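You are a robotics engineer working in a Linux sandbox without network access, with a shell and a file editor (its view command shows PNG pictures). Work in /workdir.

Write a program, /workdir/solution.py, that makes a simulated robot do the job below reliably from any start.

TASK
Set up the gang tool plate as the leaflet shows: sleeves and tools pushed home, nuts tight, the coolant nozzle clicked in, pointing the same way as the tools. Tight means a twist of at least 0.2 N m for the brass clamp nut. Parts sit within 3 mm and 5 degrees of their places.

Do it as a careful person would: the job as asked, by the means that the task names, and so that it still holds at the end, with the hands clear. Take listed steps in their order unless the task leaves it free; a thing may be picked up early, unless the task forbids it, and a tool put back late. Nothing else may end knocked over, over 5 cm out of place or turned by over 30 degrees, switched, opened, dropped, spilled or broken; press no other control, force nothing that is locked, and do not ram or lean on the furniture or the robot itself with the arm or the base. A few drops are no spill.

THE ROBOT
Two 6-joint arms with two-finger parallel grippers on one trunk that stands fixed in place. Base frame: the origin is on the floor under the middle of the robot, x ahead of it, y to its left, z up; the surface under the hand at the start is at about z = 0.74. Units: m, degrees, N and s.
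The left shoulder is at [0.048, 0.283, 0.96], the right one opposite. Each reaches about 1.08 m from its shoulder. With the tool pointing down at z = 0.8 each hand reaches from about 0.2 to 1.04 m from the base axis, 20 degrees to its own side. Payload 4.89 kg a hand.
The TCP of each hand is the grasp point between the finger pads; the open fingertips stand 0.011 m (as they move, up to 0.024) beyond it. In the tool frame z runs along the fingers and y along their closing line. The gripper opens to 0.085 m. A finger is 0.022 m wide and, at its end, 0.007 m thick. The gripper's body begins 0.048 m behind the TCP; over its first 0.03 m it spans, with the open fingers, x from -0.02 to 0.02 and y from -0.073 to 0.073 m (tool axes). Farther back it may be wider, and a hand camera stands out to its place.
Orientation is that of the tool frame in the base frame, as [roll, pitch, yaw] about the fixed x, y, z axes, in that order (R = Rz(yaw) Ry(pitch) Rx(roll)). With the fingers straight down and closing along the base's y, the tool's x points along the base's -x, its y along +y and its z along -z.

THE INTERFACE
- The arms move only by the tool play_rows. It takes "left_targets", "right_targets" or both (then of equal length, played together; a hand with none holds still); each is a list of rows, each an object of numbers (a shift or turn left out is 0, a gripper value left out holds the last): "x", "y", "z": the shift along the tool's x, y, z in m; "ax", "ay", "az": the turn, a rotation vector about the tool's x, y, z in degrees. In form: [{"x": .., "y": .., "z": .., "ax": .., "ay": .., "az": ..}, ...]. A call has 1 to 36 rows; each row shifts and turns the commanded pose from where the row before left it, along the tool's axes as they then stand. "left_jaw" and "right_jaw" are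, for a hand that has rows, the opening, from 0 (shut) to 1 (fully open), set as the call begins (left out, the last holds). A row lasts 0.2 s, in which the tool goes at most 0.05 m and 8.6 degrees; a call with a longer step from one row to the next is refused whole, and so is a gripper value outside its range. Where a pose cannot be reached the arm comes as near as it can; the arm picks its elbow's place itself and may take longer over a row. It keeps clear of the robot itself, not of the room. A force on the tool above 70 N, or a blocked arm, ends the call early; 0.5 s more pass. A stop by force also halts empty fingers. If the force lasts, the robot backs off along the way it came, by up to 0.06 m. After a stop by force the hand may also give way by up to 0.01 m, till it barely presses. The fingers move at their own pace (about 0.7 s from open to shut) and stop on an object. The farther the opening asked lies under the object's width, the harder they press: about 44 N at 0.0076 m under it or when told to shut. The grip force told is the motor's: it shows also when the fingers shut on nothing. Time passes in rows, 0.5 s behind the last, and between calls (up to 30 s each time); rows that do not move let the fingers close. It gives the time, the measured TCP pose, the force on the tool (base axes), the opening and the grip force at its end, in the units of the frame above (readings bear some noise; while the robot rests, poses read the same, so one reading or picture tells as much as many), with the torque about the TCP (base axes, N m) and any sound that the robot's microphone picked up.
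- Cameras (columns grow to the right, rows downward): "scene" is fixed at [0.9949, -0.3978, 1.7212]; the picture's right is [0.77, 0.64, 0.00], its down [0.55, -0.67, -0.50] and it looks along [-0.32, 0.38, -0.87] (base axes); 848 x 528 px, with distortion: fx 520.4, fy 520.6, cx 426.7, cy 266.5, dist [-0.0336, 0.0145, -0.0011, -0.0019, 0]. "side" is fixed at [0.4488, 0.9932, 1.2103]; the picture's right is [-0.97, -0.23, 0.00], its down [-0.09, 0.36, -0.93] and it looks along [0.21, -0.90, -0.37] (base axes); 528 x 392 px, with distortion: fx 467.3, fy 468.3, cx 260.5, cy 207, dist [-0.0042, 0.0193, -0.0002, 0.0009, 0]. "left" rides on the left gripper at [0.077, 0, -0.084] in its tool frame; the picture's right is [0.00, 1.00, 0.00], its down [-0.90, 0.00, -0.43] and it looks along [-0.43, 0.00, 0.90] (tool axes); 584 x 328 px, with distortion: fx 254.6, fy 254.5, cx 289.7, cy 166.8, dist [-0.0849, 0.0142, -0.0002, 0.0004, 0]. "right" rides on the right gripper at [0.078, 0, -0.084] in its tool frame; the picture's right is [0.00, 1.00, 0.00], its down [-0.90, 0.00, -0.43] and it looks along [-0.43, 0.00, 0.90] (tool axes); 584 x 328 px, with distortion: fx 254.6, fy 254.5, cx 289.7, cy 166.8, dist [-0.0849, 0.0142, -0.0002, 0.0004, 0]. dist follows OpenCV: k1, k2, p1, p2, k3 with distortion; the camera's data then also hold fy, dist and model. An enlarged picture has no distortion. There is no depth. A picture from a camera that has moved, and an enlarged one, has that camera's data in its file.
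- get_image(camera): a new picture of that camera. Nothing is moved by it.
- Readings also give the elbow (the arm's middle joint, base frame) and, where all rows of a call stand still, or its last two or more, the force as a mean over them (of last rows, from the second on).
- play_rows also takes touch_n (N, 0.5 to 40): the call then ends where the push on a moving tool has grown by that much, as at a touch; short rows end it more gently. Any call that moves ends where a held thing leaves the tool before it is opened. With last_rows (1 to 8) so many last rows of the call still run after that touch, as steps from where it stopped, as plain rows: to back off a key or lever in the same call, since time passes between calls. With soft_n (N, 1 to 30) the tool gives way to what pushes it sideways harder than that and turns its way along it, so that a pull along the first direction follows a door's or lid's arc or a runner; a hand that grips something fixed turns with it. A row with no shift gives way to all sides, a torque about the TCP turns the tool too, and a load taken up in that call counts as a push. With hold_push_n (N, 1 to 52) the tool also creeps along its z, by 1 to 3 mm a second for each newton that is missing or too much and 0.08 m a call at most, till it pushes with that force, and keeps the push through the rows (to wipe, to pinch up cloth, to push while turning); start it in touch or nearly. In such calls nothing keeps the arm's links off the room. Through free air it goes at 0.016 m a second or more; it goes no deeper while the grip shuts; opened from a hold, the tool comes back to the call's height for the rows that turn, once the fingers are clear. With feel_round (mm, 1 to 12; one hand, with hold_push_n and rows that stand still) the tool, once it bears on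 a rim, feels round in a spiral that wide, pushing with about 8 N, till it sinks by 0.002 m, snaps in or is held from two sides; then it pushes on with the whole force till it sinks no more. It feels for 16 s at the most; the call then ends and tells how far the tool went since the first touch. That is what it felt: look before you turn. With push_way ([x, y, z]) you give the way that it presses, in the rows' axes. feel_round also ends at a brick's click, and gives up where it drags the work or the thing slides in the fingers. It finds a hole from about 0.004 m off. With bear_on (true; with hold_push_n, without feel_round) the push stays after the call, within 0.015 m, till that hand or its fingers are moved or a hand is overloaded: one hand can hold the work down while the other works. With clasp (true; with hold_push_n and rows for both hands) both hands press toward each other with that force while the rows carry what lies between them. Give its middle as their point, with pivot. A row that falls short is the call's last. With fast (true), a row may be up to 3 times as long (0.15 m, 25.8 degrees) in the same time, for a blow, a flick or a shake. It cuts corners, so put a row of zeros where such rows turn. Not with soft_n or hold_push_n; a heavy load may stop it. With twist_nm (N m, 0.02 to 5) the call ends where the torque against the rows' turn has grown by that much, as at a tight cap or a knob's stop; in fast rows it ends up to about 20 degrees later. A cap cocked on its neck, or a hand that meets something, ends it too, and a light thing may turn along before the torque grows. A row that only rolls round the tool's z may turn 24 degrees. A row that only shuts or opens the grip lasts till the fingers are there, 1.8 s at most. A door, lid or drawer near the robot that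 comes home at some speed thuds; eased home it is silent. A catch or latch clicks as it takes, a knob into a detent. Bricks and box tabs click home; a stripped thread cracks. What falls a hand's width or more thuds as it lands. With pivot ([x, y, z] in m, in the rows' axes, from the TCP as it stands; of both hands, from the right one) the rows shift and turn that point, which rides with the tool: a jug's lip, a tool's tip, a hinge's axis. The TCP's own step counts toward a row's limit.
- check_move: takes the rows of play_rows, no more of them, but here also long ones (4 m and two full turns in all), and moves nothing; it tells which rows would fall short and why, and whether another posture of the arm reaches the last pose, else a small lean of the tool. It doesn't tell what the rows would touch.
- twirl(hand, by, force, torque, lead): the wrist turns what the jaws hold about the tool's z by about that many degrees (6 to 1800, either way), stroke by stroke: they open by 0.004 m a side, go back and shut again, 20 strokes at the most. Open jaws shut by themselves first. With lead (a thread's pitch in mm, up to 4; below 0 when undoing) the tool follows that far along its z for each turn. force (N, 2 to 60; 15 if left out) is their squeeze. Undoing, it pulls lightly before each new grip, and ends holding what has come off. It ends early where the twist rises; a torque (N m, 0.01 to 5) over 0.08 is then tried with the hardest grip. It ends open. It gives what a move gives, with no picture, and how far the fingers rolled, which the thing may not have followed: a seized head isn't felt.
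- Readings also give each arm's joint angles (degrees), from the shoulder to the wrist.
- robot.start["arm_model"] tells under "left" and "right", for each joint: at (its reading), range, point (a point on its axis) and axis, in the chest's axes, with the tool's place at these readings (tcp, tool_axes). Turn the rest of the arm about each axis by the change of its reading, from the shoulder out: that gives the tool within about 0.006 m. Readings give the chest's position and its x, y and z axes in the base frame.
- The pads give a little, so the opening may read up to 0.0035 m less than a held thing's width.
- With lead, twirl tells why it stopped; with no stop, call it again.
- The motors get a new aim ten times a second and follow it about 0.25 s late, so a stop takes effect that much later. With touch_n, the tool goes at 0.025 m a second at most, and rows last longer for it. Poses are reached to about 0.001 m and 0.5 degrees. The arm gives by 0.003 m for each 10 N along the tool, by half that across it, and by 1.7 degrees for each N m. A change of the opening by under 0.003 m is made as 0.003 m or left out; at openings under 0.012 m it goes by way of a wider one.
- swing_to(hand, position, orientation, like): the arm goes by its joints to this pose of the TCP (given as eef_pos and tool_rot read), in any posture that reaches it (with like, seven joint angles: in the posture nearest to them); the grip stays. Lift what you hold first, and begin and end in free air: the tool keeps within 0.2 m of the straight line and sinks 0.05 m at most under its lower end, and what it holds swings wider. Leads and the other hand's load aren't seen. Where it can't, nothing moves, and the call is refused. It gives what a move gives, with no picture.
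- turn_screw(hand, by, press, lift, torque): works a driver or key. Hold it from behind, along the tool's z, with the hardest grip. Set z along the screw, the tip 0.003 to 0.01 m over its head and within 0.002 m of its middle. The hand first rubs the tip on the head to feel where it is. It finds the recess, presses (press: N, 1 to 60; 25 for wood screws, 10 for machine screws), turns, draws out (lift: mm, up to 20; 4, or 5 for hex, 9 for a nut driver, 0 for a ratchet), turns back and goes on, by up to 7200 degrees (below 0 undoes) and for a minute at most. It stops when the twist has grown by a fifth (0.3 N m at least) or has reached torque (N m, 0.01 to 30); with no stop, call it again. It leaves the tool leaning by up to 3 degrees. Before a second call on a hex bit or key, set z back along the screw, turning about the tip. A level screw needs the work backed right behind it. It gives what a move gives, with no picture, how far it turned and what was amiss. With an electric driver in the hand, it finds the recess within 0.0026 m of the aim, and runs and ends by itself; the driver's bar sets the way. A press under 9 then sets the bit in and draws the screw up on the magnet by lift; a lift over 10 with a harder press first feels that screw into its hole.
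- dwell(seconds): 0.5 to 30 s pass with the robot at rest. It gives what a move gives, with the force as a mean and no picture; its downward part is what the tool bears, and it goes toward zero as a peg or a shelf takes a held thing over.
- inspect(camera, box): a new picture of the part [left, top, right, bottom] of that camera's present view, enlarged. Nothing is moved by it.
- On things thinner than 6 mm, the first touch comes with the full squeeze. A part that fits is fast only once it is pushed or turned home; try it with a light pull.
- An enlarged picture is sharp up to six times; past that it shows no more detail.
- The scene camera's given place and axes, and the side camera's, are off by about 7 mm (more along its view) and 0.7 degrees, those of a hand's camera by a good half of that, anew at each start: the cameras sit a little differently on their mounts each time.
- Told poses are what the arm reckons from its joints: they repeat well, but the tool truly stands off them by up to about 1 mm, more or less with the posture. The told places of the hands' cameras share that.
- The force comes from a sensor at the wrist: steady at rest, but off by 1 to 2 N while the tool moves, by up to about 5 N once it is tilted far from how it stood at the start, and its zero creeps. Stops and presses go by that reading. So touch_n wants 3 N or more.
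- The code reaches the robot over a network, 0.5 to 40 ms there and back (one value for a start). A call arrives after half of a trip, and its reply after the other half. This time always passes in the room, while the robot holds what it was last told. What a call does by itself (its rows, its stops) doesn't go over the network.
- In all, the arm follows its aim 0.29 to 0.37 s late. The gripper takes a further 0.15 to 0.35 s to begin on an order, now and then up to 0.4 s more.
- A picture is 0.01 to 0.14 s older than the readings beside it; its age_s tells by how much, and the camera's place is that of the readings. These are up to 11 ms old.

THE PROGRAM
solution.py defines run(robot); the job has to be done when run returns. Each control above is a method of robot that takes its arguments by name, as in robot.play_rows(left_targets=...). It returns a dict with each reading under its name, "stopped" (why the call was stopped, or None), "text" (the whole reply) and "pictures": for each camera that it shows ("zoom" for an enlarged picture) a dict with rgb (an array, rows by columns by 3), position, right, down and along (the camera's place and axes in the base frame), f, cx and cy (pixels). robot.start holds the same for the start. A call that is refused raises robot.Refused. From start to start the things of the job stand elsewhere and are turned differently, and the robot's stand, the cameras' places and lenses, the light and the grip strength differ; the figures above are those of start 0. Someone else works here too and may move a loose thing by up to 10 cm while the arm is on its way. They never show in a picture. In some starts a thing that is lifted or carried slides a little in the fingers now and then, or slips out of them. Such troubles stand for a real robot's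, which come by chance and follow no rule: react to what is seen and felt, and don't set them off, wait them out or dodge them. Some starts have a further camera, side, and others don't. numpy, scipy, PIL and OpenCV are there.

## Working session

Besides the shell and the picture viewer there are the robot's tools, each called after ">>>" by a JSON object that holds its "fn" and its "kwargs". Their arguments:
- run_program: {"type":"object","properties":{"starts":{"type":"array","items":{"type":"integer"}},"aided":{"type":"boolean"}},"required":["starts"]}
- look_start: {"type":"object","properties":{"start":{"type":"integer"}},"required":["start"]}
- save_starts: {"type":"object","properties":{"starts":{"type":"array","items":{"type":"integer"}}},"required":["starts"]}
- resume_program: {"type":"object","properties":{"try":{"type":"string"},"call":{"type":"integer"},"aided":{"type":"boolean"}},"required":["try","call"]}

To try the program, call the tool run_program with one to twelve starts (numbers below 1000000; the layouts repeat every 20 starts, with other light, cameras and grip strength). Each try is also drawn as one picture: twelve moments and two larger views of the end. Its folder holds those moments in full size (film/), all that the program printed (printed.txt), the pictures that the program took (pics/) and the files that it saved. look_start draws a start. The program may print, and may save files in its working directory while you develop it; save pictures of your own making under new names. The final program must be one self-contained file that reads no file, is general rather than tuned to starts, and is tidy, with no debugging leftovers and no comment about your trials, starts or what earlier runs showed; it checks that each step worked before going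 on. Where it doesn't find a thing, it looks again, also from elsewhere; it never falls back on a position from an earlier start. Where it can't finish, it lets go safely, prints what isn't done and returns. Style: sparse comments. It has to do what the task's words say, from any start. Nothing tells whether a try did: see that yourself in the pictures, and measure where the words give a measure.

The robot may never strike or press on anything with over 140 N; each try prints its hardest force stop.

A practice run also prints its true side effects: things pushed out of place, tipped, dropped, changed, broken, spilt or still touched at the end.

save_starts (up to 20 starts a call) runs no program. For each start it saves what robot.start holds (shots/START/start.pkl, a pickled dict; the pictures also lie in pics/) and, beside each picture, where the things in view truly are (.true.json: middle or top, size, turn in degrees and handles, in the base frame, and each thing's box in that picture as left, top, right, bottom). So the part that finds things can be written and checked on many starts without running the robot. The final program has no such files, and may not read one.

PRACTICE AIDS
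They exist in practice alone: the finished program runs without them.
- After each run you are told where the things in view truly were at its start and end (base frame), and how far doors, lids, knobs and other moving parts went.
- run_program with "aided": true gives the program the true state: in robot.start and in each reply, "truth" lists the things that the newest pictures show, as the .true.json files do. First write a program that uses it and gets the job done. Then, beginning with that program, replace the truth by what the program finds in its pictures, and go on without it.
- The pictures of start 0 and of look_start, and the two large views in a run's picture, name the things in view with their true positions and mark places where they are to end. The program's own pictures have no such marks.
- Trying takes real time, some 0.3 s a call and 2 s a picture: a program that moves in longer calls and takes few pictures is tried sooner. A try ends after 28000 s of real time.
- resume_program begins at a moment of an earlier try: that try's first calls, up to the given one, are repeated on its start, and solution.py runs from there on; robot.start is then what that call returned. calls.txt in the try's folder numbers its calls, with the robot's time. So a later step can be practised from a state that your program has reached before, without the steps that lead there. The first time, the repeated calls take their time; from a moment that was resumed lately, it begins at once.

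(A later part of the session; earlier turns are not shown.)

```bash
cd /workdir && grep -E "red|noz" v/mock17/log.txt | grep -v identify | cut -c1-150 | head -50
```

```text
    c285 t199 pick ('red', 0) right 0.0664
095 c291 t201 near red 0.887 [0.1 0.  0.1][-0.  -0.1  0.2]
    c295 t203 closed red 0.0195 [-0.   0.   0.6][-0.  0.  0.]
096 c298 t208 held red 0.792 [-2.7 -0.1  3.1][-0.  -2.2 -0.1]
098 c300 t210 held red 0.787 [ 0. -0. -0.][-0. -0.  0.]
    c303 t214 poke ('red', 0) [ 0.065  0.013 -0.   ] 3.58 True [0. 0. 0.]
    c304 t214 push ('red', 0) 6 [  0.1   0.  -26.4][-0.  0.  0.] [0. 0. 0.] False
    c305 t214 push ('red', 0) 8 [  0.1   0.  -26.4][-0.  0.  0.] [0. 0. 0.] False
    c306 t214 push ('red', 0) 10 [  0.1   0.  -26.4][-0.  0.  0.] [0. 0. 0.] False
    c307 t215 push ('red', 0) 13 [  0.1   0.  -26.4][-0.  0.  0.] [0. 0. 0.] False
    c308 t215 push ('red', 0) 16 [  0.1   0.  -26.4][-0.  0.  0.] [0. 0. 0.] False
    c309 t215 push ('red', 0) 20 [  0.1   0.  -26.4][-0.  0.  0.] [0. 0. 0.] False
101 c313 t216 measure ('red', 0) 0.44 0 [ 0.  -0.2  1.2][-0.5 -0.   0. ]
    c313 t216 trouble ('red', 0) the red isn't home
    c316 t217 pick ('red', 0) right 0.108
104 c322 t219 near red 0.724 [-0.2 -0.1 -0. ][ 0.   2.  -0.1]
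    c326 t221 closed red 0.0196 [-0. -0. -0.][-0.  0.  0.]
105 c329 t223 held red 0.786 [-3.9 -0.   3.3][-0.1 -8.  -0.5]
107 c331 t225 held red 0.787 [-0.   0.1 -0. ][-0.  0.  0.]
    c334 t229 poke ('red', 0) [ 0.05 -0.03 -0.  ] 3.08 True [0. 0. 0.]
    c335 t229 poke ('red', 0) [ 0.05 -0.03 -0.  ] 3.08 True [0. 0. 0.]
    c338 t233 poke ('red', 0) [-0.55   0.672 -0.   ] 3.16 True [0. 0. 0.]
    c339 t233 poke ('red', 0) [-0.55   0.672 -0.   ] 3.16 True [0. 0. 0.]
    c342 t237 poke ('red', 0) [-0.85  -0.428 -0.   ] 3.18 True [0. 0. 0.]
    c343 t237 poke ('red', 0) [-0.85  -0.428 -0.   ] 3.18 True [0. 0. 0.]
109 c345 t238 held red 0.9 [-0.7 -0.1 -0.5][ 0.  -3.4 -0.1]
    c348 t242 poke ('red', 0) [ 0.598  0.841 -0.   ] 5.02 False [0. 0. 0.]
    c349 t245 push ('red', 0) 6 [0.6 0.7 3.7][-0.   0.   0.1] [0. 0. 0.] False
    c352 t246 push ('red', 0) 8 [0.6 0.7 3.8][-0.   0.   0.1] [0. 0. 0.] False
112 c356 t247 measure ('red', 0) 0.747 0.98 [-0.  -0.2 -0.5][0.1 0.1 0. ]
142 c450 t313 measure ('red', 0) 0.634 1 [0.  0.1 0. ][0.2 0.  0. ]
    c587 t989 detour ('nozzle', 0) nozzle left [609.3 446.8 750. ][90.  8. -0.]
212 c593 t993 near nozzle 0.847 [-0.1 -0.   0. ][-0.   0.3  0.2]
    c597 t995 closed nozzle 0.0195 [-0. -0.  0.][ 0.  -0.1 -0. ]
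213 c600 t999 held nozzle 0.893 [ 1.1 -0.  -1.9][ 0.1 -0.8 -0.1]
    c605 t1002 moved ('nozzle', 0) a part has been laid somewhere else
    c605 t1002 pick ('nozzle', 0) right 1.54
215 c612 t1011 near nozzle 0.889 [0.  0.  0.2][ 0.8 -0.  -0.2]
    c617 t1014 closed nozzle 0.0195 [-0.1  0.  -0. ][-0.  0.  0.]
216 c621 t1024 held nozzle 0.796 [0.  0.1 0.1][-0.   0.1  0.1]
218 c623 t1027 held nozzle 0.806 [ 0.  -0.1  0. ][ 0.1 -0.  -0.1]
    c626 t1030 poke ('nozzle', 0) [-0.055  0.028  0.   ] 4.98 False [0. 0. 0.]
    c627 t1030 push ('nozzle', 0) 10 [-0.   0.  -0.4][-0.  0. -0.] [0. 0. 0.] True
221 c631 t1031 measure ('nozzle', 0) 0.946 None [-0.  -0.   0.7][ 0.1 -0.  -8. ]
    c631 t1031 trouble ('nozzle', 0) the nozzle isn't home
    c639 t1042 closed nozzle 0.0195 [-0.  0. -0.][-0. -0.  0.]
    c641 t1042 push ('nozzle', 0) 10 [-0.1 -0.   0.7][ 0.1  0.  -6. ] [0. 0. 0.] True
224 c645 t1043 measure ('nozzle', 0) 0.933 None [ 0.  -0.   0.3][ 0.1 -0.  16. ]
    c645 t1043 trouble ('nozzle', 0) the nozzle isn't home
    c679 t1071 closed nozzle 0.0195 [0.  0.  0.1][-0.  0. -0.]
```

```bash
cd /workdir && ls && wc -l src/*.py dev/hook.py && cat mk.sh && cat src/a_geom.py
```

```text
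dev
mk.sh
mont.py
pics
runs
shots
solution.py
src
start0
v
vs.py
   351 src/a_geom.py
   244 src/b_vision.py
   158 src/c_arm.py
   122 src/d_colour.py
   245 src/e_bench.py
   313 src/f_plan.py
   195 src/g_eyes.py
   457 src/h_job.py
    62 dev/hook.py
  2147 total
#!/bin/bash
cd /workdir; cat src/[a-y]_*.py dev/hook.py > solution.py
[ -n "$1" ] && echo "RESUME='/workdir/runs/$1'" >> solution.py
python -m pyflakes solution.py 2>/dev/null | grep -v redefinition; python -c "import ast;ast.parse(open('solution.py').read())"; wc -l solution.py
"""Sets up the gang tool plate: holders, sleeves, tools, nuts, coolant nozzle."""
import collections
import functools
import itertools
import re

import cv2
import numpy as np
from scipy.spatial.transform import Rotation

MM = 1e-3
TABLE = 0.74
X, Y, Z = np.eye(3)


class Trouble(Exception):
    """A step did not work out."""


# ---------------------------------------------------------------- poses

def unit(v):
    return np.asarray(v, float) / (np.linalg.norm(v) + 1e-12)


def turn(axis, degrees):
    return cv2.Rodrigues(unit(axis) * np.radians(degrees))[0]


def pose(p=(0, 0, 0), R=None):
    T = np.eye(4)
    T[:3, 3] = p
    if R is not None:
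        T[:3, :3] = R
    return T


def inv(T):
    return pose(-T[:3, :3].T @ T[:3, 3], T[:3, :3].T)


def apply(T, P):
    return np.asarray(P, float) @ T[:3, :3].T + T[:3, 3]


def shifted(T, d):
    return pose(T[:3, 3] + d, T[:3, :3])


def flat(x, y, yaw, z=TABLE):
    return pose((x, y, z), turn(Z, yaw))


def heading(v):
    return np.degrees(np.arctan2(v[1], v[0]))


def level(yaw):
    return np.array([np.cos(np.radians(yaw)), np.sin(np.radians(yaw)), 0.0])


def ring(at, radius):
    return [at + radius * level(a) for a in range(0, 360, 30)]


def wrap(degrees):
    return (degrees + 180) % 360 - 180


def rotvec(R):
    return np.degrees(Rotation.from_matrix(R).as_rotvec())


def angle(a, b):
    return np.degrees(np.arccos(np.clip(unit(a) @ unit(b), -1, 1)))


def swing(a, b):
    """The least rotation that takes direction a to b."""
    axis = np.cross(a, b)
    if np.linalg.norm(axis) < 1e-9:
        axis = np.cross(a, (0.3, 0.5, 0.8))
    return turn(axis, angle(a, b))


def down(yaw, lean=0.0):
    """Fingers down, camera side towards yaw; lean tips the fingers towards that side."""
    return turn(Z, yaw) @ np.diag([1.0, -1.0, -1.0]) @ turn(Y, lean)


def apart(A, B):
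    return np.linalg.norm(A[:2, 3] - B[:2, 3])


# ---------------------------------------------------------------- shapes (given in mm, kept in m)

class Shape:
    """Boxes and cylinders with the edges that a camera can see of them."""

    def __init__(self):
        self.edges = np.zeros((0, 13))      # point, tangent, two face normals, rounding
        self.sides = []                     # cylinder walls, outlined anew for each view
        self.solids = []                    # (frame, half sizes, is round)

    def edge(self, P, T, n1, n2, rounding):
        columns = [np.broadcast_to(v, np.shape(P)) for v in (np.asarray(P) * MM, T, n1, n2)]
        self.edges = np.vstack([self.edges, np.hstack(columns + [np.full((len(P), 1), rounding * MM)])])
        return self

    def line(self, a, b, n1, n2, rounding=0.0, step=2.0):
        a, b = np.array(a, float), np.array(b, float)
        n = max(2, int(np.linalg.norm(b - a) / step))
        return self.edge(a + np.outer((np.arange(n) + 0.5) / n, b - a), unit(b - a), n1, n2, rounding)

    def rim(self, centre, normal, diameter, rounding=0.0, hole=False):
        R = swing(Z, normal)
        t = np.linspace(0, 2 * np.pi, 48 if hole else int(np.clip(2 * diameter, 12, 48)), endpoint=False)
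        out = np.outer(np.cos(t), R[:, 0]) + np.outer(np.sin(t), R[:, 1])
        return self.edge(centre + out * diameter / 2, np.cross(R[:, 2], out), -out if hole else out,
                         R[:, 2], rounding)

    def box(self, centre, size, rounding=None, step=2.0):
        c, h, E = np.array(centre, float), np.array(size, float) / 2, np.eye(3)
        self.solids.append((pose(c * MM), h * MM, False))
        if rounding is not None:
            for i, a, b in itertools.product(range(3), (-1, 1), (-1, 1)):
                n1, n2 = a * E[(i + 1) % 3], b * E[(i + 2) % 3]
                mid, half = c + h * (n1 + n2), E[i] * (h[i] - 1.5)
                self.line(mid - half, mid + half, n1, n2, rounding, step)
        return self

    def rod(self, a, b, diameter, rims=(None, None), end_diameter=None, outline=True):
        a, b = np.array(a, float), np.array(b, float)
        d2, length = end_diameter or diameter, np.linalg.norm(b - a)
        r = (diameter + d2) / 4
        self.solids.append((pose((a + b) / 2 * MM, swing(Z, b - a)), np.array([r, r, length / 2]) * MM, True))
        if outline:
            self.sides.append((a * MM, b * MM, diameter / 2 * MM, d2 / 2 * MM))
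        for centre, normal, d, rounding in ((a, a - b, diameter, rims[0]), (b, b - a, d2, rims[1])):
            if rounding is not None:
                self.rim(centre, unit(normal), d, rounding)
        return self

    def add(self, other, T, edges=True):
        self.solids += [(T @ F, h, is_round) for F, h, is_round in other.solids]
        if edges:
            E = other.edges.copy()
            E[:, :12] = (E[:, :12].reshape(-1, 3) @ T[:3, :3].T).reshape(-1, 12)
            E[:, :3] += T[:3, 3]
            self.edges = np.vstack([self.edges, E])
            self.sides += [(apply(T, a), apply(T, b), r1, r2) for a, b, r1, r2 in other.sides]
        return self

    def hides(self, eye, P, grow=0.0):
        hidden = np.zeros(len(P), bool)
        for F, half, is_round in self.solids:
            o, d = (eye - F[:3, 3]) @ F[:3, :3], (P - eye) @ F[:3, :3] + 1e-12
            h = half + grow
            t1, t2 = (-h - o) / d, (h - o) / d
            near, far = np.minimum(t1, t2).max(1), np.maximum(t1, t2).min(1)
            if is_round:
                a, b = (d[:, :2] ** 2).sum(1), d[:, :2] @ o[:2]
                root = np.sqrt(np.maximum(b * b - a * (o[:2] @ o[:2] - h[0] ** 2), 0))
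                near, far = np.maximum(near, (-b - root) / a), np.minimum(far, (-b + root) / a)
            hidden |= (near < far) & (near < 1) & (far > 0)
        return hidden

    def visible(self, eye):
        """Edge points seen from eye, their tangents, and which of them lie on the outline."""
        P, T, n1, n2, rounding = np.split(self.edges, [3, 6, 9, 12], axis=1)
        d1, d2 = ((eye - P) * n1).sum(1, keepdims=True), ((eye - P) * n2).sum(1, keepdims=True)
        crease = (d1 > 0) & (d2 > 0)
        m = np.where(crease, n1 + n2, abs(d2) * n1 + abs(d1) * n2)
        P = P + rounding * (m / (np.linalg.norm(m, axis=1, keepdims=True) + 1e-12) - n1 - n2)
        front = ((d1 > 0) | (d2 > 0))[:, 0]
        P, T, outline = [P[front]], [T[front]], [~crease[front, 0]]
        for a, b, r1, r2 in self.sides:
            axis, length = unit(b - a), np.linalg.norm(b - a)
            w = eye - a - axis * ((eye - a) @ axis)
            k = r1 / (np.linalg.norm(w) + 1e-9)
            if k < 0.7:
                n = max(3, int(length / 0.0013))
                s = np.linspace(0.0015 / length, 1 - 0.0015 / length, n)[:, None]
                for side in (-1, 1):
                    out = unit(w) * k + side * np.cross(axis, unit(w)) * np.sqrt(1 - k * k)
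                    run = b - a + out * (r2 - r1)
                    P.append(a + out * r1 + s * run)
                    T.append(np.tile(unit(run), (n, 1)))
                    outline.append(np.ones(n, bool))
        P, T, outline = np.vstack(P), np.vstack(T), np.concatenate(outline)
        seen = ~self.hides(eye, P, -0.0006)
        return P[seen], T[seen], outline[seen]

    def distance(self, P):
        best = np.full(len(P), 1.0)
        for F, half, is_round in self.solids:
            q = abs((P - F[:3, 3]) @ F[:3, :3])
            if is_round:
                q = np.stack([np.hypot(q[:, 0], q[:, 1]) - half[0], q[:, 2] - half[2]], 1)
            else:
                q = q - half
            best = np.minimum(best, np.linalg.norm(np.maximum(q, 0), axis=1) + np.minimum(q.max(1), 0))
        return best

    def corners(self):
        """For each solid, points whose hull encloses it."""
        ring = np.array([level(a) * 1.04 + s * Z for a in range(0, 360, 30) for s in (-1, 1)])
        cube = np.array(list(itertools.product((-1, 1), repeat=3)))
        return [apply(F, (ring if is_round else cube) * half) for F, half, is_round in self.solids]

    def hull(self):
        return np.vstack(self.corners())

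    def points(self, step=0.007):
        """Points all over the surface."""
        cloud = []
        for F, half, is_round in self.solids:
            axes = [np.linspace(-1, 1, int(np.ceil(2 * h / step)) + 1) for h in half]
            G = np.stack(np.meshgrid(*axes), -1).reshape(-1, 3)
            G = G[abs(G).max(1) > 0.999]
            if is_round:
                G[:, :2] *= (abs(G[:, :2]).max(1) / (np.linalg.norm(G[:, :2], axis=1) + 1e-9))[:, None]
            cloud.append(apply(F, G * half))
        return np.vstack(cloud)


# Plate: x runs from T1 to the nozzle's port, the tools point along -y.
STUDS = [(-103 + 66 * i, -9) for i in range(4)]
PORT = (135, 12, 16)
PLATE = Shape().box((0, 0, 8), (310, 70, 16), 1.1, step=3).rim(PORT, Z, 8.4, 0.4, hole=True)
for _x, _y in STUDS:
    PLATE.rod((_x, _y, 16), (_x, _y, 69.5), 5.8).rim((_x, _y, 70.5), Z, 3.9).rod((_x, 11, 16), (_x, 11, 25), 5.8)

STUD_HOLE = (14, -9)
BORE = (-7, -20, 22)
HOLDER = Shape().box((0, 0, 20), (46, 40, 40), 0.8)
HOLDER.rim((*STUD_HOLE, 40), Z, 7.0, 0.5, hole=True).rim((*STUD_HOLE, 0), -Z, 7.0, 0.5, hole=True)
HOLDER.rim((14, 11, 0), -Z, 7.0, 0.5, hole=True)
HOLDER.rim(BORE, -Y, 16.2, 0.5, hole=True).rim((-7, 20, 22), Y, 16.2, 0.5, hole=True)

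# Sleeves and tools: the origin is at the shoulder, z is the way that they are pushed in.
SLEEVE = Shape().rod((0, 0, -12), (0, 0, 0), 24, (1.0, 1.0)).rod((0, 0, 0), (0, 0, 34), 15.8, (None, 1.2))
SLEEVE.rim((0, 0, -12), -Z, 10.0, 0.4, hole=True)


def tool_shape(*working_end):
    shape = Shape().rod((0, 0, -14), (0, 0, 0), 20, (1.0, 1.0)).rod((0, 0, 0), (0, 0, 30), 9.9, (None, 1.2))
    for start, end, d1, d2 in working_end:
        shape.rod((0, 0, -start), (0, 0, -end), d1, end_diameter=d2)
    return shape


TOOLS = {
    "red": tool_shape((14, 42, 8, 8), (42, 50, 14, 14)),
    "yellow": tool_shape((14, 36, 8, 8), (36, 42, 8, 3), (42, 47, 3, 3)),
    "blue": tool_shape((14, 67, 8, 8)),
    "green": tool_shape((14, 36, 8, 8), (36, 41, 15, 15), (41, 49, 15, 2)),
}
LEAFLET_ORDER = ("red", "yellow", "blue", "green")
BORED = ("sleeve", *TOOLS)          # these slide into a level bore

NUT = Shape().rod((0, 0, 5), (0, 0, 16), 24.8, (0.6, 1.0)).rod((0, 0, 0), (0, 0, 5), 14, (0.6, None))
NUT.rim((0, 0, 16), Z, 6.4, 0.8, hole=True).rim((0, 0, 0), -Z, 6.4, 0.8, hole=True)

# Nozzle: the origin is under the brass body, z is up the body, the jet points along x.
NOZZLE = Shape().rod((0, 0, 0), (0, 0, 30), 20, (0.6, 1.5)).rod((0, 0, 0), (0, 0, -9), 7.9, (None, 1.2))
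NOZZLE.rod((0, 0, 30), (0, 0, 46), 9.6).rod((34, 0, 77.2), (49.2, 0, 74.6), 12.2, (None, 0.3), 4)
for _a, _b in (((0, 46), (3.5, 65)), ((3.5, 65), (13.5, 76)), ((13.5, 76), (34, 78))):
    NOZZLE.rod((_a[0], 0, _a[1]), (_b[0], 0, _b[1]), 13, outline=False)

SHAPES = {"plate": PLATE, "holder": HOLDER, "sleeve": SLEEVE, "nut": NUT, "nozzle": NOZZLE, **TOOLS}
CLOUDS = {kind: shape.points(0.005) for kind, shape in SHAPES.items()}

# Easel: the origin is the middle of the leaflet's lower edge, x points behind it.
LEAFLET = Shape().box((75, 0, 148.5), (150, 426, 297))
for _a, _b, _n in (((213, 0), (213, 297), Y), ((-213, 0), (-213, 297), -Y),
                   ((-213, 0), (213, 0), -Z), ((-213, 297), (213, 297), Z)):
    LEAFLET.line((0, *_a), (0, *_b), -X, _n, step=6)
EASEL = Shape().add(LEAFLET, pose(R=turn(Y, 26)))


def seat(kind, station=0, holder=None):
    """Where a part ends up, in the plate's frame; holder is where that station's holder sits."""
    if kind == "nozzle":
        return pose(np.array(PORT) * MM, turn(Z, -90))
    x, y = STUDS[station]
    if kind == "nut":
        return pose(np.array([x, y, 56]) * MM)
    if holder is None or kind == "holder":
        holder = pose(np.array([x - STUD_HOLE[0], y - STUD_HOLE[1], 16]) * MM)
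    if kind == "holder":
        return holder
    sleeve = holder @ pose(np.array(BORE) * MM, turn(X, -90) @ turn(Z, 90))
    return sleeve if kind == "sleeve" else sleeve @ pose((0, 0, -0.012))


def lying(height, dip=0.0):
    return pose((0, 0, height), turn(Y, 90 + dip))


# The ways in which a part can lie on a level support, the usual one first.
RESTS = {
    "holder": [pose((0, 0, h), R) @ pose((0, 0, -0.02)) for R, h in (
        (np.eye(3), 0.02), (turn(X, 90), 0.02), (turn(X, -90), 0.02),
        (turn(Y, 90), 0.023), (turn(Y, -90), 0.023), (turn(Y, 180), 0.02))],
    "nut": [pose(), lying(0.0124), pose((0, 0, 0.016), turn(Y, 180))],
    "sleeve": [lying(0.0119, 6.9), pose((0, 0, 0.012)), pose((0, 0, 0.034), turn(Y, 180))],
    "nozzle": [lying(0.01) @ pose(R=turn(Z, roll)) for roll in (82, -82)],
    **{colour: [lying(0.01)] for colour in TOOLS},
}
CRADLE = lying(0.03)
BOARD = 0.01


# ---------------------------------------------------------------- the hand's shape

OPEN = 0.085


def fingertip(width):
    """How far the fingertips stand beyond the TCP at this opening."""
    return 0.011 + np.sqrt(0.0575 ** 2 - (width / 2 - 0.0055) ** 2) - 0.044


def finger_shape(width):
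    w, tip = width / MM / 2, fingertip(width) / MM
    shape = Shape()
    for s in (-1, 1):
        shape.box((0, s * (w + 3.5), tip - 20), (22, 7, 36)).box((0, s * (w + 3.5), tip - 2), (15, 7, 4))
        shape.box((0, s * (w + 10), tip - 23), (16, 7, 34))
        shape.box((0, s * (w + 17), tip - 49), (28, 34, 22))
    return shape


def hand_shape(width):
    shape = finger_shape(width).box((0, 0, -66), (40, 146, 36)).box((-45, 0, -106), (26, 40, 50))
    return shape.rod((0, 0, -78), (0, 0, -200), 86).box((80, 0, -102), (44, 34, 44))


def pad_shape(width):
    """The finger pads' edges, for finding the camera's place on the hand."""
    w, tip = width / MM / 2, fingertip(width) / MM
    shape = Shape()
    for s in (-1, 1):
        y0, y1 = s * w, s * (w + 6.6)
        shape.line((-11, y0, tip - 7), (-11, y0, tip - 34), -X, -s * Y, step=1)
        shape.line((-5, y0, tip), (5, y0, tip), Z, -s * Y, step=1)
        shape.line((11, y1, tip - 7), (11, y1, tip - 30), X, s * Y, step=1)
        shape.line((11, y0 + s, tip), (11, y1 - s, tip), X, Z, 5.0, step=0.5)
        shape.line((11, y0 + 2.5 * s, tip - 37.5), (11, y1 - s, tip - 37.5), X, -Z, step=0.4)
    return shape
```

```bash
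cd /workdir && cat src/h_job.py
```

```text
# ---------------------------------------------------------------- handling

NUT_TORQUE = 0.35
THREAD_PITCH = 1.0
PATIENCE = 9
POKES = {"holder": 8, "nut": 5, "nozzle": 5}        # N; other parts would tip between the fingertips
GENTLE_POKE = 3.5
OFFSETS = grid((X, 0.003, 0.0002), (Y, 0.003, 0.0002))


def likeliest(misses):
    """The offset at which a hole is best sought next."""
    chance = np.exp(-0.5 * (np.linalg.norm(OFFSETS, axis=1) / 0.0009) ** 2)
    for miss in misses:
        chance *= 1 - 0.92 * np.exp(-(np.linalg.norm(OFFSETS - miss, axis=1) / 0.00075) ** 4)
    return OFFSETS[chance.argmax()]


class Job(Eyes):
    def __init__(self, robot):
        super().__init__(robot)
        self.done = []
        self.failures = collections.Counter()
        self.luck = np.random.default_rng(0)

    def close_on(self, arm, kind, hold, T):
        """Shuts the fingers on a part that the tool's pose T would hold just as planned."""
        arm.grip(0)
        shift = difference(inv(arm.pose) @ T @ hold.G, hold.G) * (1, 0, 1, 0, 1, 0)
        arm.kind, arm.hold = kind, hold._replace(G=nudged(hold.G, shift))
        LOG("closed", kind, arm.width, shift)
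        if not arm.holding:
            arm.grip(max(arm.width, hold.width) + 0.006)
            arm.kind = arm.hold = None
            raise Trouble(f"the fingers didn't close on the {kind}")

    def let_go(self, arm):
        arm.grip(arm.hold.width + 0.008)
        arm.kind = arm.hold = None
        self.back_off(arm)

    def back_off(self, arm):
        arm.move(backed(arm.aim, 0.03), speed=0.01)
        arm.move(backed(arm.aim, STANDOFF - 0.03))

    def reach_in(self, arm, T, start, past=0.0):
        """Moves the open hand along its axis onto T, by touch."""
        arm.settle(np.zeros(3), backed(T, start)[:3, 3], T[:3, 2], 0.0004)
        error = arm.aim @ inv(arm.pose)
        stopped = arm.move(backed(error @ T, 0.004), speed=0.005, touch_n=6)
        stopped = stopped or arm.move(backed(error @ T, -past), speed=0.001, touch_n=4)
        short = (T[:3, 3] - arm.pose[:3, 3]) @ T[:3, 2]
        LOG("reach_in", short, stopped)
        if short > 0.0035:
            raise Trouble("the fingers met something on their way in")
        if past and not stopped:
            arm.move(error @ T)

    def fetch(self, pick):
        arm, part, H = pick.arm, pick.part, inv(pick.part.T) @ pick.T
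        self.travel(arm, backed(pick.T, STANDOFF), max(pick.opening, 0.05))
        part = self.identify(arm, [part.kind], apply(part.T, np.array(PATCHES[part.kind][1]) * MM), part)
        if part is None:
            self.bench.loose.remove(pick.part)
        self.scan(arm)
        if part not in self.bench.loose:
            raise Moved(f"the {pick.part.kind} isn't where it was")
        change = difference(part.T @ H, pick.T)
        if np.linalg.norm(change[:3]) > 0.007 or np.linalg.norm(change[3:]) > 0.12 or part.cradled != pick.part.cradled:
            raise Moved(f"the {part.kind} lies differently")
        T, hull = part.T @ H, apply(part.T, part.shape.hull())
        start = (hull[:, 2].max() + 0.004 - apply(T, empty_hand(pick.hold.width).ends)[:, 2].min()) / -T[2, 2]
        arm.move(backed(T, start), speed=0.02, jaw=pick.opening)
        arm.grip(pick.opening)
        view, screen = arm.view(hull), self.bench.screen(part.T[:3, 3], part)
        seen_at, score = fit([view], part.shape, part.T, part.slack, reach=0.002, screen=screen)
        LOG("near", part.kind, score, difference(seen_at, part.T), view=view, T=seen_at)
        if score < 0.4:
            self.back_off(arm)
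            raise Moved(f"the {part.kind} has moved")
        part.T = seen_at
        T = part.T @ H
        arm.move(backed(T, start))
        self.reach_in(arm, T, start, 0.002 if part.cradled else 0.0)
        self.close_on(arm, part.kind, pick.hold, T)
        self.bench.loose.remove(part)
        arm.shift(0.015 * Z, speed=0.005)

    def lay(self, laying):
        arm, place = laying.arm, laying.T @ laying.hold.G
        self.travel(arm, lifted(place @ inv(arm.hold.G), self.hand(arm)))
        self.look(arm, [place[:3, 3]])
        T = place @ inv(arm.hold.G)
        if arm.move(shifted(T, 0.006 * Z), touch_n=6) and arm.holding:
            raise Trouble(f"something is in the way of laying the {arm.kind} down")
        arm.shift(-0.01 * Z, speed=0.001, touch_n=3.5)
        self.bench.loose.append(laying.part)
        self.let_go(arm)

    def relocate(self, pick, laying):
        self.fetch(pick)
        self.lay(laying)

    def put_away(self, arm):
        """Lays down whatever the hand holds, or lowers it to the table as it hangs."""
        part = Part(arm.kind, arm.held)
        for options, _ in self.planner.layings(part, [(0, arm, arm.hold)]):
            if options:
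                try:
                    return self.lay(options[0][2])
                except Trouble:
                    break
        if arm.holding:
            for at in itertools.islice(self.planner.spots(part), 30):
                T = lifted(shifted(arm.aim, (at - part.middle) * (1, 1, 0)), self.hand(arm))
                if arm.reaches(T):
                    self.travel(arm, T)
                    break
            arm.shift(-0.15 * Z, speed=0.003, touch_n=4)
        self.let_go(arm)

    def move_plate(self, steps):
        bench = self.bench
        pick, path, blockers = self.planner.plate_move(steps)
        LOG("plate_move", pick.arm.name, path[-1], [part.kind for part in blockers])
        if blockers:
            for part in blockers:
                if part in bench.loose:
                    self.relocate(*self.planner.detour(part, None, path[::4] + path[-1:]))
            raise Moved("the plate's way has been cleared")
        arm, before = pick.arm, bench.plate
        self.travel(arm, backed(pick.T, STANDOFF), pick.opening)
        if not self.watch_plate(self.scan(arm)):
            self.seek_plate(arm)
        if apart(before, bench.plate) > 0.007 or self.missing():
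            raise Moved("things have changed around the plate")
        T = bench.plate @ inv(pick.hold.G)
        arm.move(backed(T, 0.06))
        self.reach_in(arm, T, 0.06)
        self.close_on(arm, "plate", pick.hold, T)
        rise = (0.011 + 0.001 * sum(kind == "holder" for kind, _ in bench.mounted)) * Z
        stopped = arm.shift(rise, speed=0.004) or arm.play([shifted(P @ inv(arm.hold.G), rise) for P in path], touch_n=12)
        if arm.holding:
            arm.shift(-rise, speed=0.002, touch_n=20)
        bench.plate = flat(*arm.held[:2, 3], heading(arm.held[:3, 0]))
        LOG("carried", stopped, bench.plate)
        arm.grip(pick.opening)
        arm.kind = arm.hold = None
        self.back_off(arm)
        if not self.watch_plate(arm.view(), 0.015, 4):
            self.seek_plate(arm)

    def bring(self, step):
        """Fetches a part for the step; None if a part first had to be laid somewhere else."""
        parts = [part for part in self.bench.loose if part.kind == step[0]]
        whim = min(self.failures[step], 3)
        pick = cheapest((pick.cost + apart(part.T, self.bench.plate) + whim * self.luck.random(), pick)
                        for part in parts for pick in self.planner.direct(step, part))
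        if pick is not None:
            LOG("pick", step, pick[1].arm.name, pick[1].cost)
            self.fetch(pick[1])
            return pick[1].arm
        for part in parts:
            for thing, aim in [(blocker, None) for blocker in self.planner.blockers(step, part)] + [(part, step)]:
                try:
                    detour = self.planner.detour(thing, aim)
                except Trouble:
                    continue
                LOG("detour", step, thing.kind, detour[0].arm.name, detour[1].part.T)
                return self.relocate(*detour)
        raise Trouble(f"there is no way to get at a {step[0]}")

    def before_seat(self, arm, step):
        seated = self.planner.seating(arm, arm.hold, step)
        if seated is None:
            raise Trouble(f"the {step[0]} can't be seated as it is held")
        return shifted(seated[1], run_up(step[0], self.bench.seat(*step)))

    def to_go(self, arm, step):
        """The way in, and how far the held part still has to go along it."""
        goal, (sign, _, _) = self.bench.seat(*step), ENTRIES[step[0]]
        return sign * goal[:3, 2], (goal[:3, 3] - arm.held[:3, 3]) @ goal[:3, 2] * sign

    def enter(self, arm, step):
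        """Takes the held part to its seat and starts it in."""
        (kind, station), bench, misses = step, self.bench, []
        tip, close = np.array(ENTRIES[kind][2]) * MM, False
        for _ in range(7):
            if not close:
                self.travel(arm, lifted(self.before_seat(arm, step), self.hand(arm)))
                view = self.look(arm, ring(bench.seat(*step)[:3, 3], 0.08))
                if not self.watch_plate(view):
                    self.seek_plate(arm)
                    continue
                if kind in BORED:
                    bench.fit_holder(view, station)
                if arm.move(self.before_seat(arm, step), speed=0.005, touch_n=8):
                    continue
            goal = bench.seat(*step)
            close = self.watch_plate(self.look(arm, ring(apply(goal, tip) + run_up(kind, goal), 0.045)), 0.002, 0)
            if close:
                arm.move(self.before_seat(arm, step), speed=0.004)
                if any(self.poke(arm, step, misses) for _ in range(5 if kind == "holder" else 3)):
                    return
        raise Trouble(f"the {kind} doesn't go in")

    def poke(self, arm, step, misses):
        """Tries the held part at the likeliest place for its hole; tells whether it has gone in."""
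        kind, goal = step[0], self.bench.seat(*step)
        way, length, tip = self.to_go(arm, step)[0], ENTRIES[kind][1] * MM, np.array(ENTRIES[kind][2]) * MM
        force = POKES.get(kind, GENTLE_POKE)
        arm.settle(apply(arm.hold.G, tip), apply(goal, tip + likeliest(misses)) - (length + 0.0025) * way, way, 0.0003)
        for push in (force, force + 3):
            stopped = arm.shift((self.to_go(arm, step)[1] - length + 0.005) * way, speed=0.00014 * force, touch_n=push)
            depth = length - self.to_go(arm, step)[1]
            offset = (apply(inv(goal) @ arm.held, tip) - tip) * (1, 1, 0)
            LOG("poke", step, offset * 1e3, depth * 1e3, bool(stopped), arm.force)
            if not arm.holding:
                raise Trouble(f"the {kind} has slipped out of the fingers")
            if depth > 0.0035:
                return True
            if depth < 0.0012:
                break
        misses.append(offset)
        arm.shift(-(depth + 0.004) * way, speed=0.002)
        return False

    def push_home(self, arm, step):
        """Pushes ever harder till the part goes no further; tells whether it has clicked."""
        kind = step[0]
        for force in (6, 8, 10, 13, 16, 20) if kind in BORED else (10, 16, 24, 34, 45):
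            way, before = self.to_go(arm, step)
            arm.shift((max(before, 0) + 0.002 + 0.0003 * force) * way, speed=0.002 if before > 0.004 else 0.001,
                      touch_n=force)
            clicked = any(word in self.rig.last["text"] for word in ("snap", "click"))
            left = self.to_go(arm, step)[1]
            LOG("push", step, force, inv(self.bench.seat(*step)) @ arm.held, arm.force, clicked)
            if clicked or not arm.holding or (kind == "holder" and left < 0.002):
                return clicked
            if kind in BORED:
                if left < 0.003 and before - left < 0.0008:
                    break
                if left < ENTRIES[kind][1] * MM - 0.008:
                    arm.grip(arm.hold.width + 0.004)
                    arm.grip(0)
            elif kind == "holder" and left < 0.013:
                self.wiggle(arm, step)
        return False

    def wiggle(self, arm, step):
        """Turns a holder to and fro about its stud till it finds the dowel."""
        stud = apply(inv(arm.pose) @ arm.held, np.array((*STUD_HOLE, 0)) * MM)
        centre = pose(apply(arm.aim, stud))
        start = shifted(arm.aim, -0.002 * Z)
        arm.move(*[centre @ pose(R=turn(Z, a)) @ inv(centre) @ start for a in (3, -3, 0)], spin=1.0)

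    def stays_in(self, arm, step):
        """Whether the held part withstands a light pull."""
        way, left = self.to_go(arm, step)
        pulled = arm.shift(-0.006 * way, speed=0.001, touch_n=max(4.0, 5 - arm.force @ way))
        held = bool(pulled) and arm.holding and self.to_go(arm, step)[1] < left + 0.0025
        LOG("pull", pulled, inv(self.bench.seat(*step)) @ arm.held, arm.force)
        return held

    def tighten(self, arm, step):
        """Runs the nut down its stud; tells whether it came tight on the holder."""
        bench, hold = self.bench, holds(resting("nut", RESTS["nut"][0], (0, 0), 0))[0]
        bench.mounted[step] = inv(bench.plate) @ arm.held
        arm.kind = arm.hold = None
        for _ in range(8):
            if arm.pose[2, 2] > -0.9996 or arm.width > 0.03:
                arm.grip(0.038)
                goal = bench.seat(*step)
                height = max(0.0, (bench.plate @ bench.mounted[step])[2, 3] - goal[2, 3] - 0.001)
                R = down(heading(arm.aim[:3, 0]))
                T = pose(goal[:3, 3] + height * Z, R @ hold.G[:3, :3]) @ inv(hold.G)
                arm.move(shifted(T, 0.002 * Z), T, speed=0.002)
                arm.settle(np.zeros(3), T[:3, 3], -Z)
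            text = self.rig.call("twirl", hand=arm.name, by=720, force=15, torque=NUT_TORQUE, lead=THREAD_PITCH)["text"]
            arm.resync()
            view = arm.view(ring(bench.seat(*step)[:3, 3], 0.05))
            self.watch_plate(view, 0.002, 0)
            T = self.measure(view, step)
            LOG("twirl", text[text.index("chest axes") + 70:], arm.pose)
            if T is None:
                break
            bench.mounted[step] = T
            if "rose to the torque" in text:
                if T[2, 3] - seat(*step)[2, 3] < 0.0015:
                    self.back_off(arm)
                    return True
                self.rig.call("twirl", hand=arm.name, by=-240, force=30, lead=-THREAD_PITCH)
                arm.resync()
        arm.grip(0.038)
        self.back_off(arm)
        return False

    def regrip(self, step):
        """Takes hold again of a part that is on the plate but not home."""
        bench = self.bench
        on_plate = bench.mounted.pop(step)
        grips = self.planner.seatable(step, None, self.rig.arms)
        part = Part(step[0], bench.plate @ on_plate)
        if step[0] in BORED:
            part.T[:3, :3] = bench.seat(*step)[:3, :3]
        pick = first_grasp(part, grips, bench.cloud(near=part.middle))[0]
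        bench.mounted[step] = on_plate
        if pick is None:
            raise Trouble(f"there is no room to take hold of the {step[0]}")
        arm, H = pick.arm, inv(bench.plate) @ pick.T
        self.travel(arm, backed(pick.T, STANDOFF), pick.opening)
        if not self.watch_plate(arm.view(ring(part.middle, 0.07))):
            self.seek_plate(arm)
            raise Moved("the plate has moved")
        arm.move(backed(bench.plate @ H, 0.04))
        self.reach_in(arm, bench.plate @ H, 0.04)
        self.close_on(arm, step[0], pick.hold, bench.plate @ H)
        del bench.mounted[step]
        if step[0] == "nozzle":
            goal = bench.seat(*step)
            arm.move(pose(arm.held[:3, 3], goal[:3, :3]) @ inv(arm.hold.G), speed=0.002, spin=2)
        return arm

    def is_home(self, step):
        kind, T = step[0], self.bench.mounted[step]
        goal = seat(*step, None if kind == "holder" else self.bench.mounted.get(("holder", step[1])))
        error = inv(goal) @ T
        return abs(error[2, 3]) < 0.0018 and (kind not in ("holder", "nozzle") or angle(error[:3, 0], X) < 3.5)

    def check(self, arm, steps):
        """Measures parts on the plate from where the hand is; tells whether they are all home."""
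        bench = self.bench
        view = arm.view(np.vstack([ring(bench.seat(*step)[:3, 3], 0.06) for step in steps]))
        if not self.watch_plate(view, 0.008, 2):
            self.seek_plate(arm)
            raise Moved("the plate has moved")
        for step in steps:
            if step[0] != "nozzle" and step[0] != "holder" and ("holder", step[1]) not in bench.mounted:
                continue
            if step[0] in BORED:
                bench.fit_holder(view, step[1], step)
            T = self.measure(view, step)
            if T is None:
                bench.mounted.pop(step, None)
            else:
                bench.mounted[step] = T
            if step in self.done and (T is None or not self.is_home(step)):
                self.done.remove(step)
        return all(step in bench.mounted and self.is_home(step) for step in steps)

    def review(self, steps):
        """Looks over these parts' places on the plate, station by station."""
        for station in range(4):
            for here in ([step for step in steps if step[1] == station and step[0] != "nozzle"],
                         [step for step in steps if step[0] == "nozzle" and station == 3]):
                if here:
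                    arm, T = self.planner.viewpoint(here[0])
                    self.travel(arm, T, OPEN)
                    self.check(arm, here)

    def located(self, step):
        return step in self.bench.mounted or any(part.kind == step[0] for part in self.bench.loose)

    def work(self, step):
        bench, steps = self.bench, [s for s in STEPS if s not in self.done]
        if bench.plate is not None and not self.located(step):
            self.review([step])
        if bench.plate is None or not self.located(step):
            self.survey()
            if bench.plate is None or not self.located(step):
                raise Trouble(f"the {step[0]} or the plate is not to be seen")
        if not self.planner.workable(bench.plate, steps, 1.6 + 0.4 * len(bench.mounted), self.rig.arms):
            self.move_plate(steps)
            raise Moved("the plate has been moved to where there is room")
        if step in bench.mounted:
            arm = self.regrip(step)
        else:
            arm = self.bring(step)
            if arm is None:
                raise Moved("a part has been laid somewhere else")
            self.enter(arm, step)
        if step[0] == "nut":
            arm.shift(-(self.to_go(arm, step)[1] + 0.001) * Z, speed=0.001, touch_n=4)
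            fast = self.tighten(arm, step)
        else:
            clicked = self.push_home(arm, step)
            fast = step[0] != "nozzle" or clicked or self.stays_in(arm, step)
            goal = bench.seat(*step)
            way, left = self.to_go(arm, step)
            bench.mounted[step] = inv(bench.plate) @ shifted(goal, -max(left, 0) * way)
            self.let_go(arm)
        if not (self.check(arm, [step]) and fast):
            raise Trouble(f"the {step[0]} isn't home")
        self.done.append(step)

    def recover(self):
        """Frees the hands and looks at the place where things went wrong."""
        for arm in self.rig.arms:
            if arm.holding:
                self.put_away(arm)
            elif arm.aim[2, 3] < 1.03:
                if arm.hold is not None:
                    arm.grip(arm.hold.width + 0.008)
                arm.kind = arm.hold = None
                if apply(arm.pose, self.hand(arm).ends)[:, 2].min() < TABLE + CLEAR - 0.01:
                    self.back_off(arm)
                x, y, _ = arm.aim[:3, 3]
                T = pose((np.clip(x - 0.06, 0.45, 0.74), y, 1.04), down(180))
                if arm.reaches(T):
                    self.travel(arm, T, OPEN)
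                    self.scan(arm)

    def attempt(self, step, action):
        try:
            action(step)
            return True
        except Moved as news:
            LOG("moved", step, news)
            self.failures[step] += 0.3
        except Trouble as trouble:
            LOG("trouble", step, trouble)
            self.failures[step] += 1
            for _ in range(3):
                try:
                    self.recover()
                    if self.failures[step] % 3 >= 2:
                        self.survey()
                    break
                except Trouble as trouble:
                    LOG("recovery", trouble)
        return False

    def run(self):
        for arm in self.rig.arms:
            self.attempt(arm, self.calibrate)
        for stage in (tuple(STEPS[:12]), tuple(STEPS)):
            reviewed = False
            while self.failures[stage] < 3 and not (reviewed and set(stage) <= set(self.done)):
                step = next((step for step in stage if step not in self.done), None)
                if step is None:
                    reviewed = self.attempt(stage, self.review)
                    self.failures[stage] += 0.5
                elif self.failures[step] < PATIENCE:
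                    self.attempt(step, self.work)
                    reviewed = False
                else:
                    break
        for arm in self.rig.arms:
            self.attempt(arm, self.park)
        undone = [f"{kind} {station + 1}" for kind, station in STEPS if (kind, station) not in self.done]
        print("Not done: " + ", ".join(undone) if undone else "The gang tool plate is set up.")


def run(robot):
    Job(robot).run()
```

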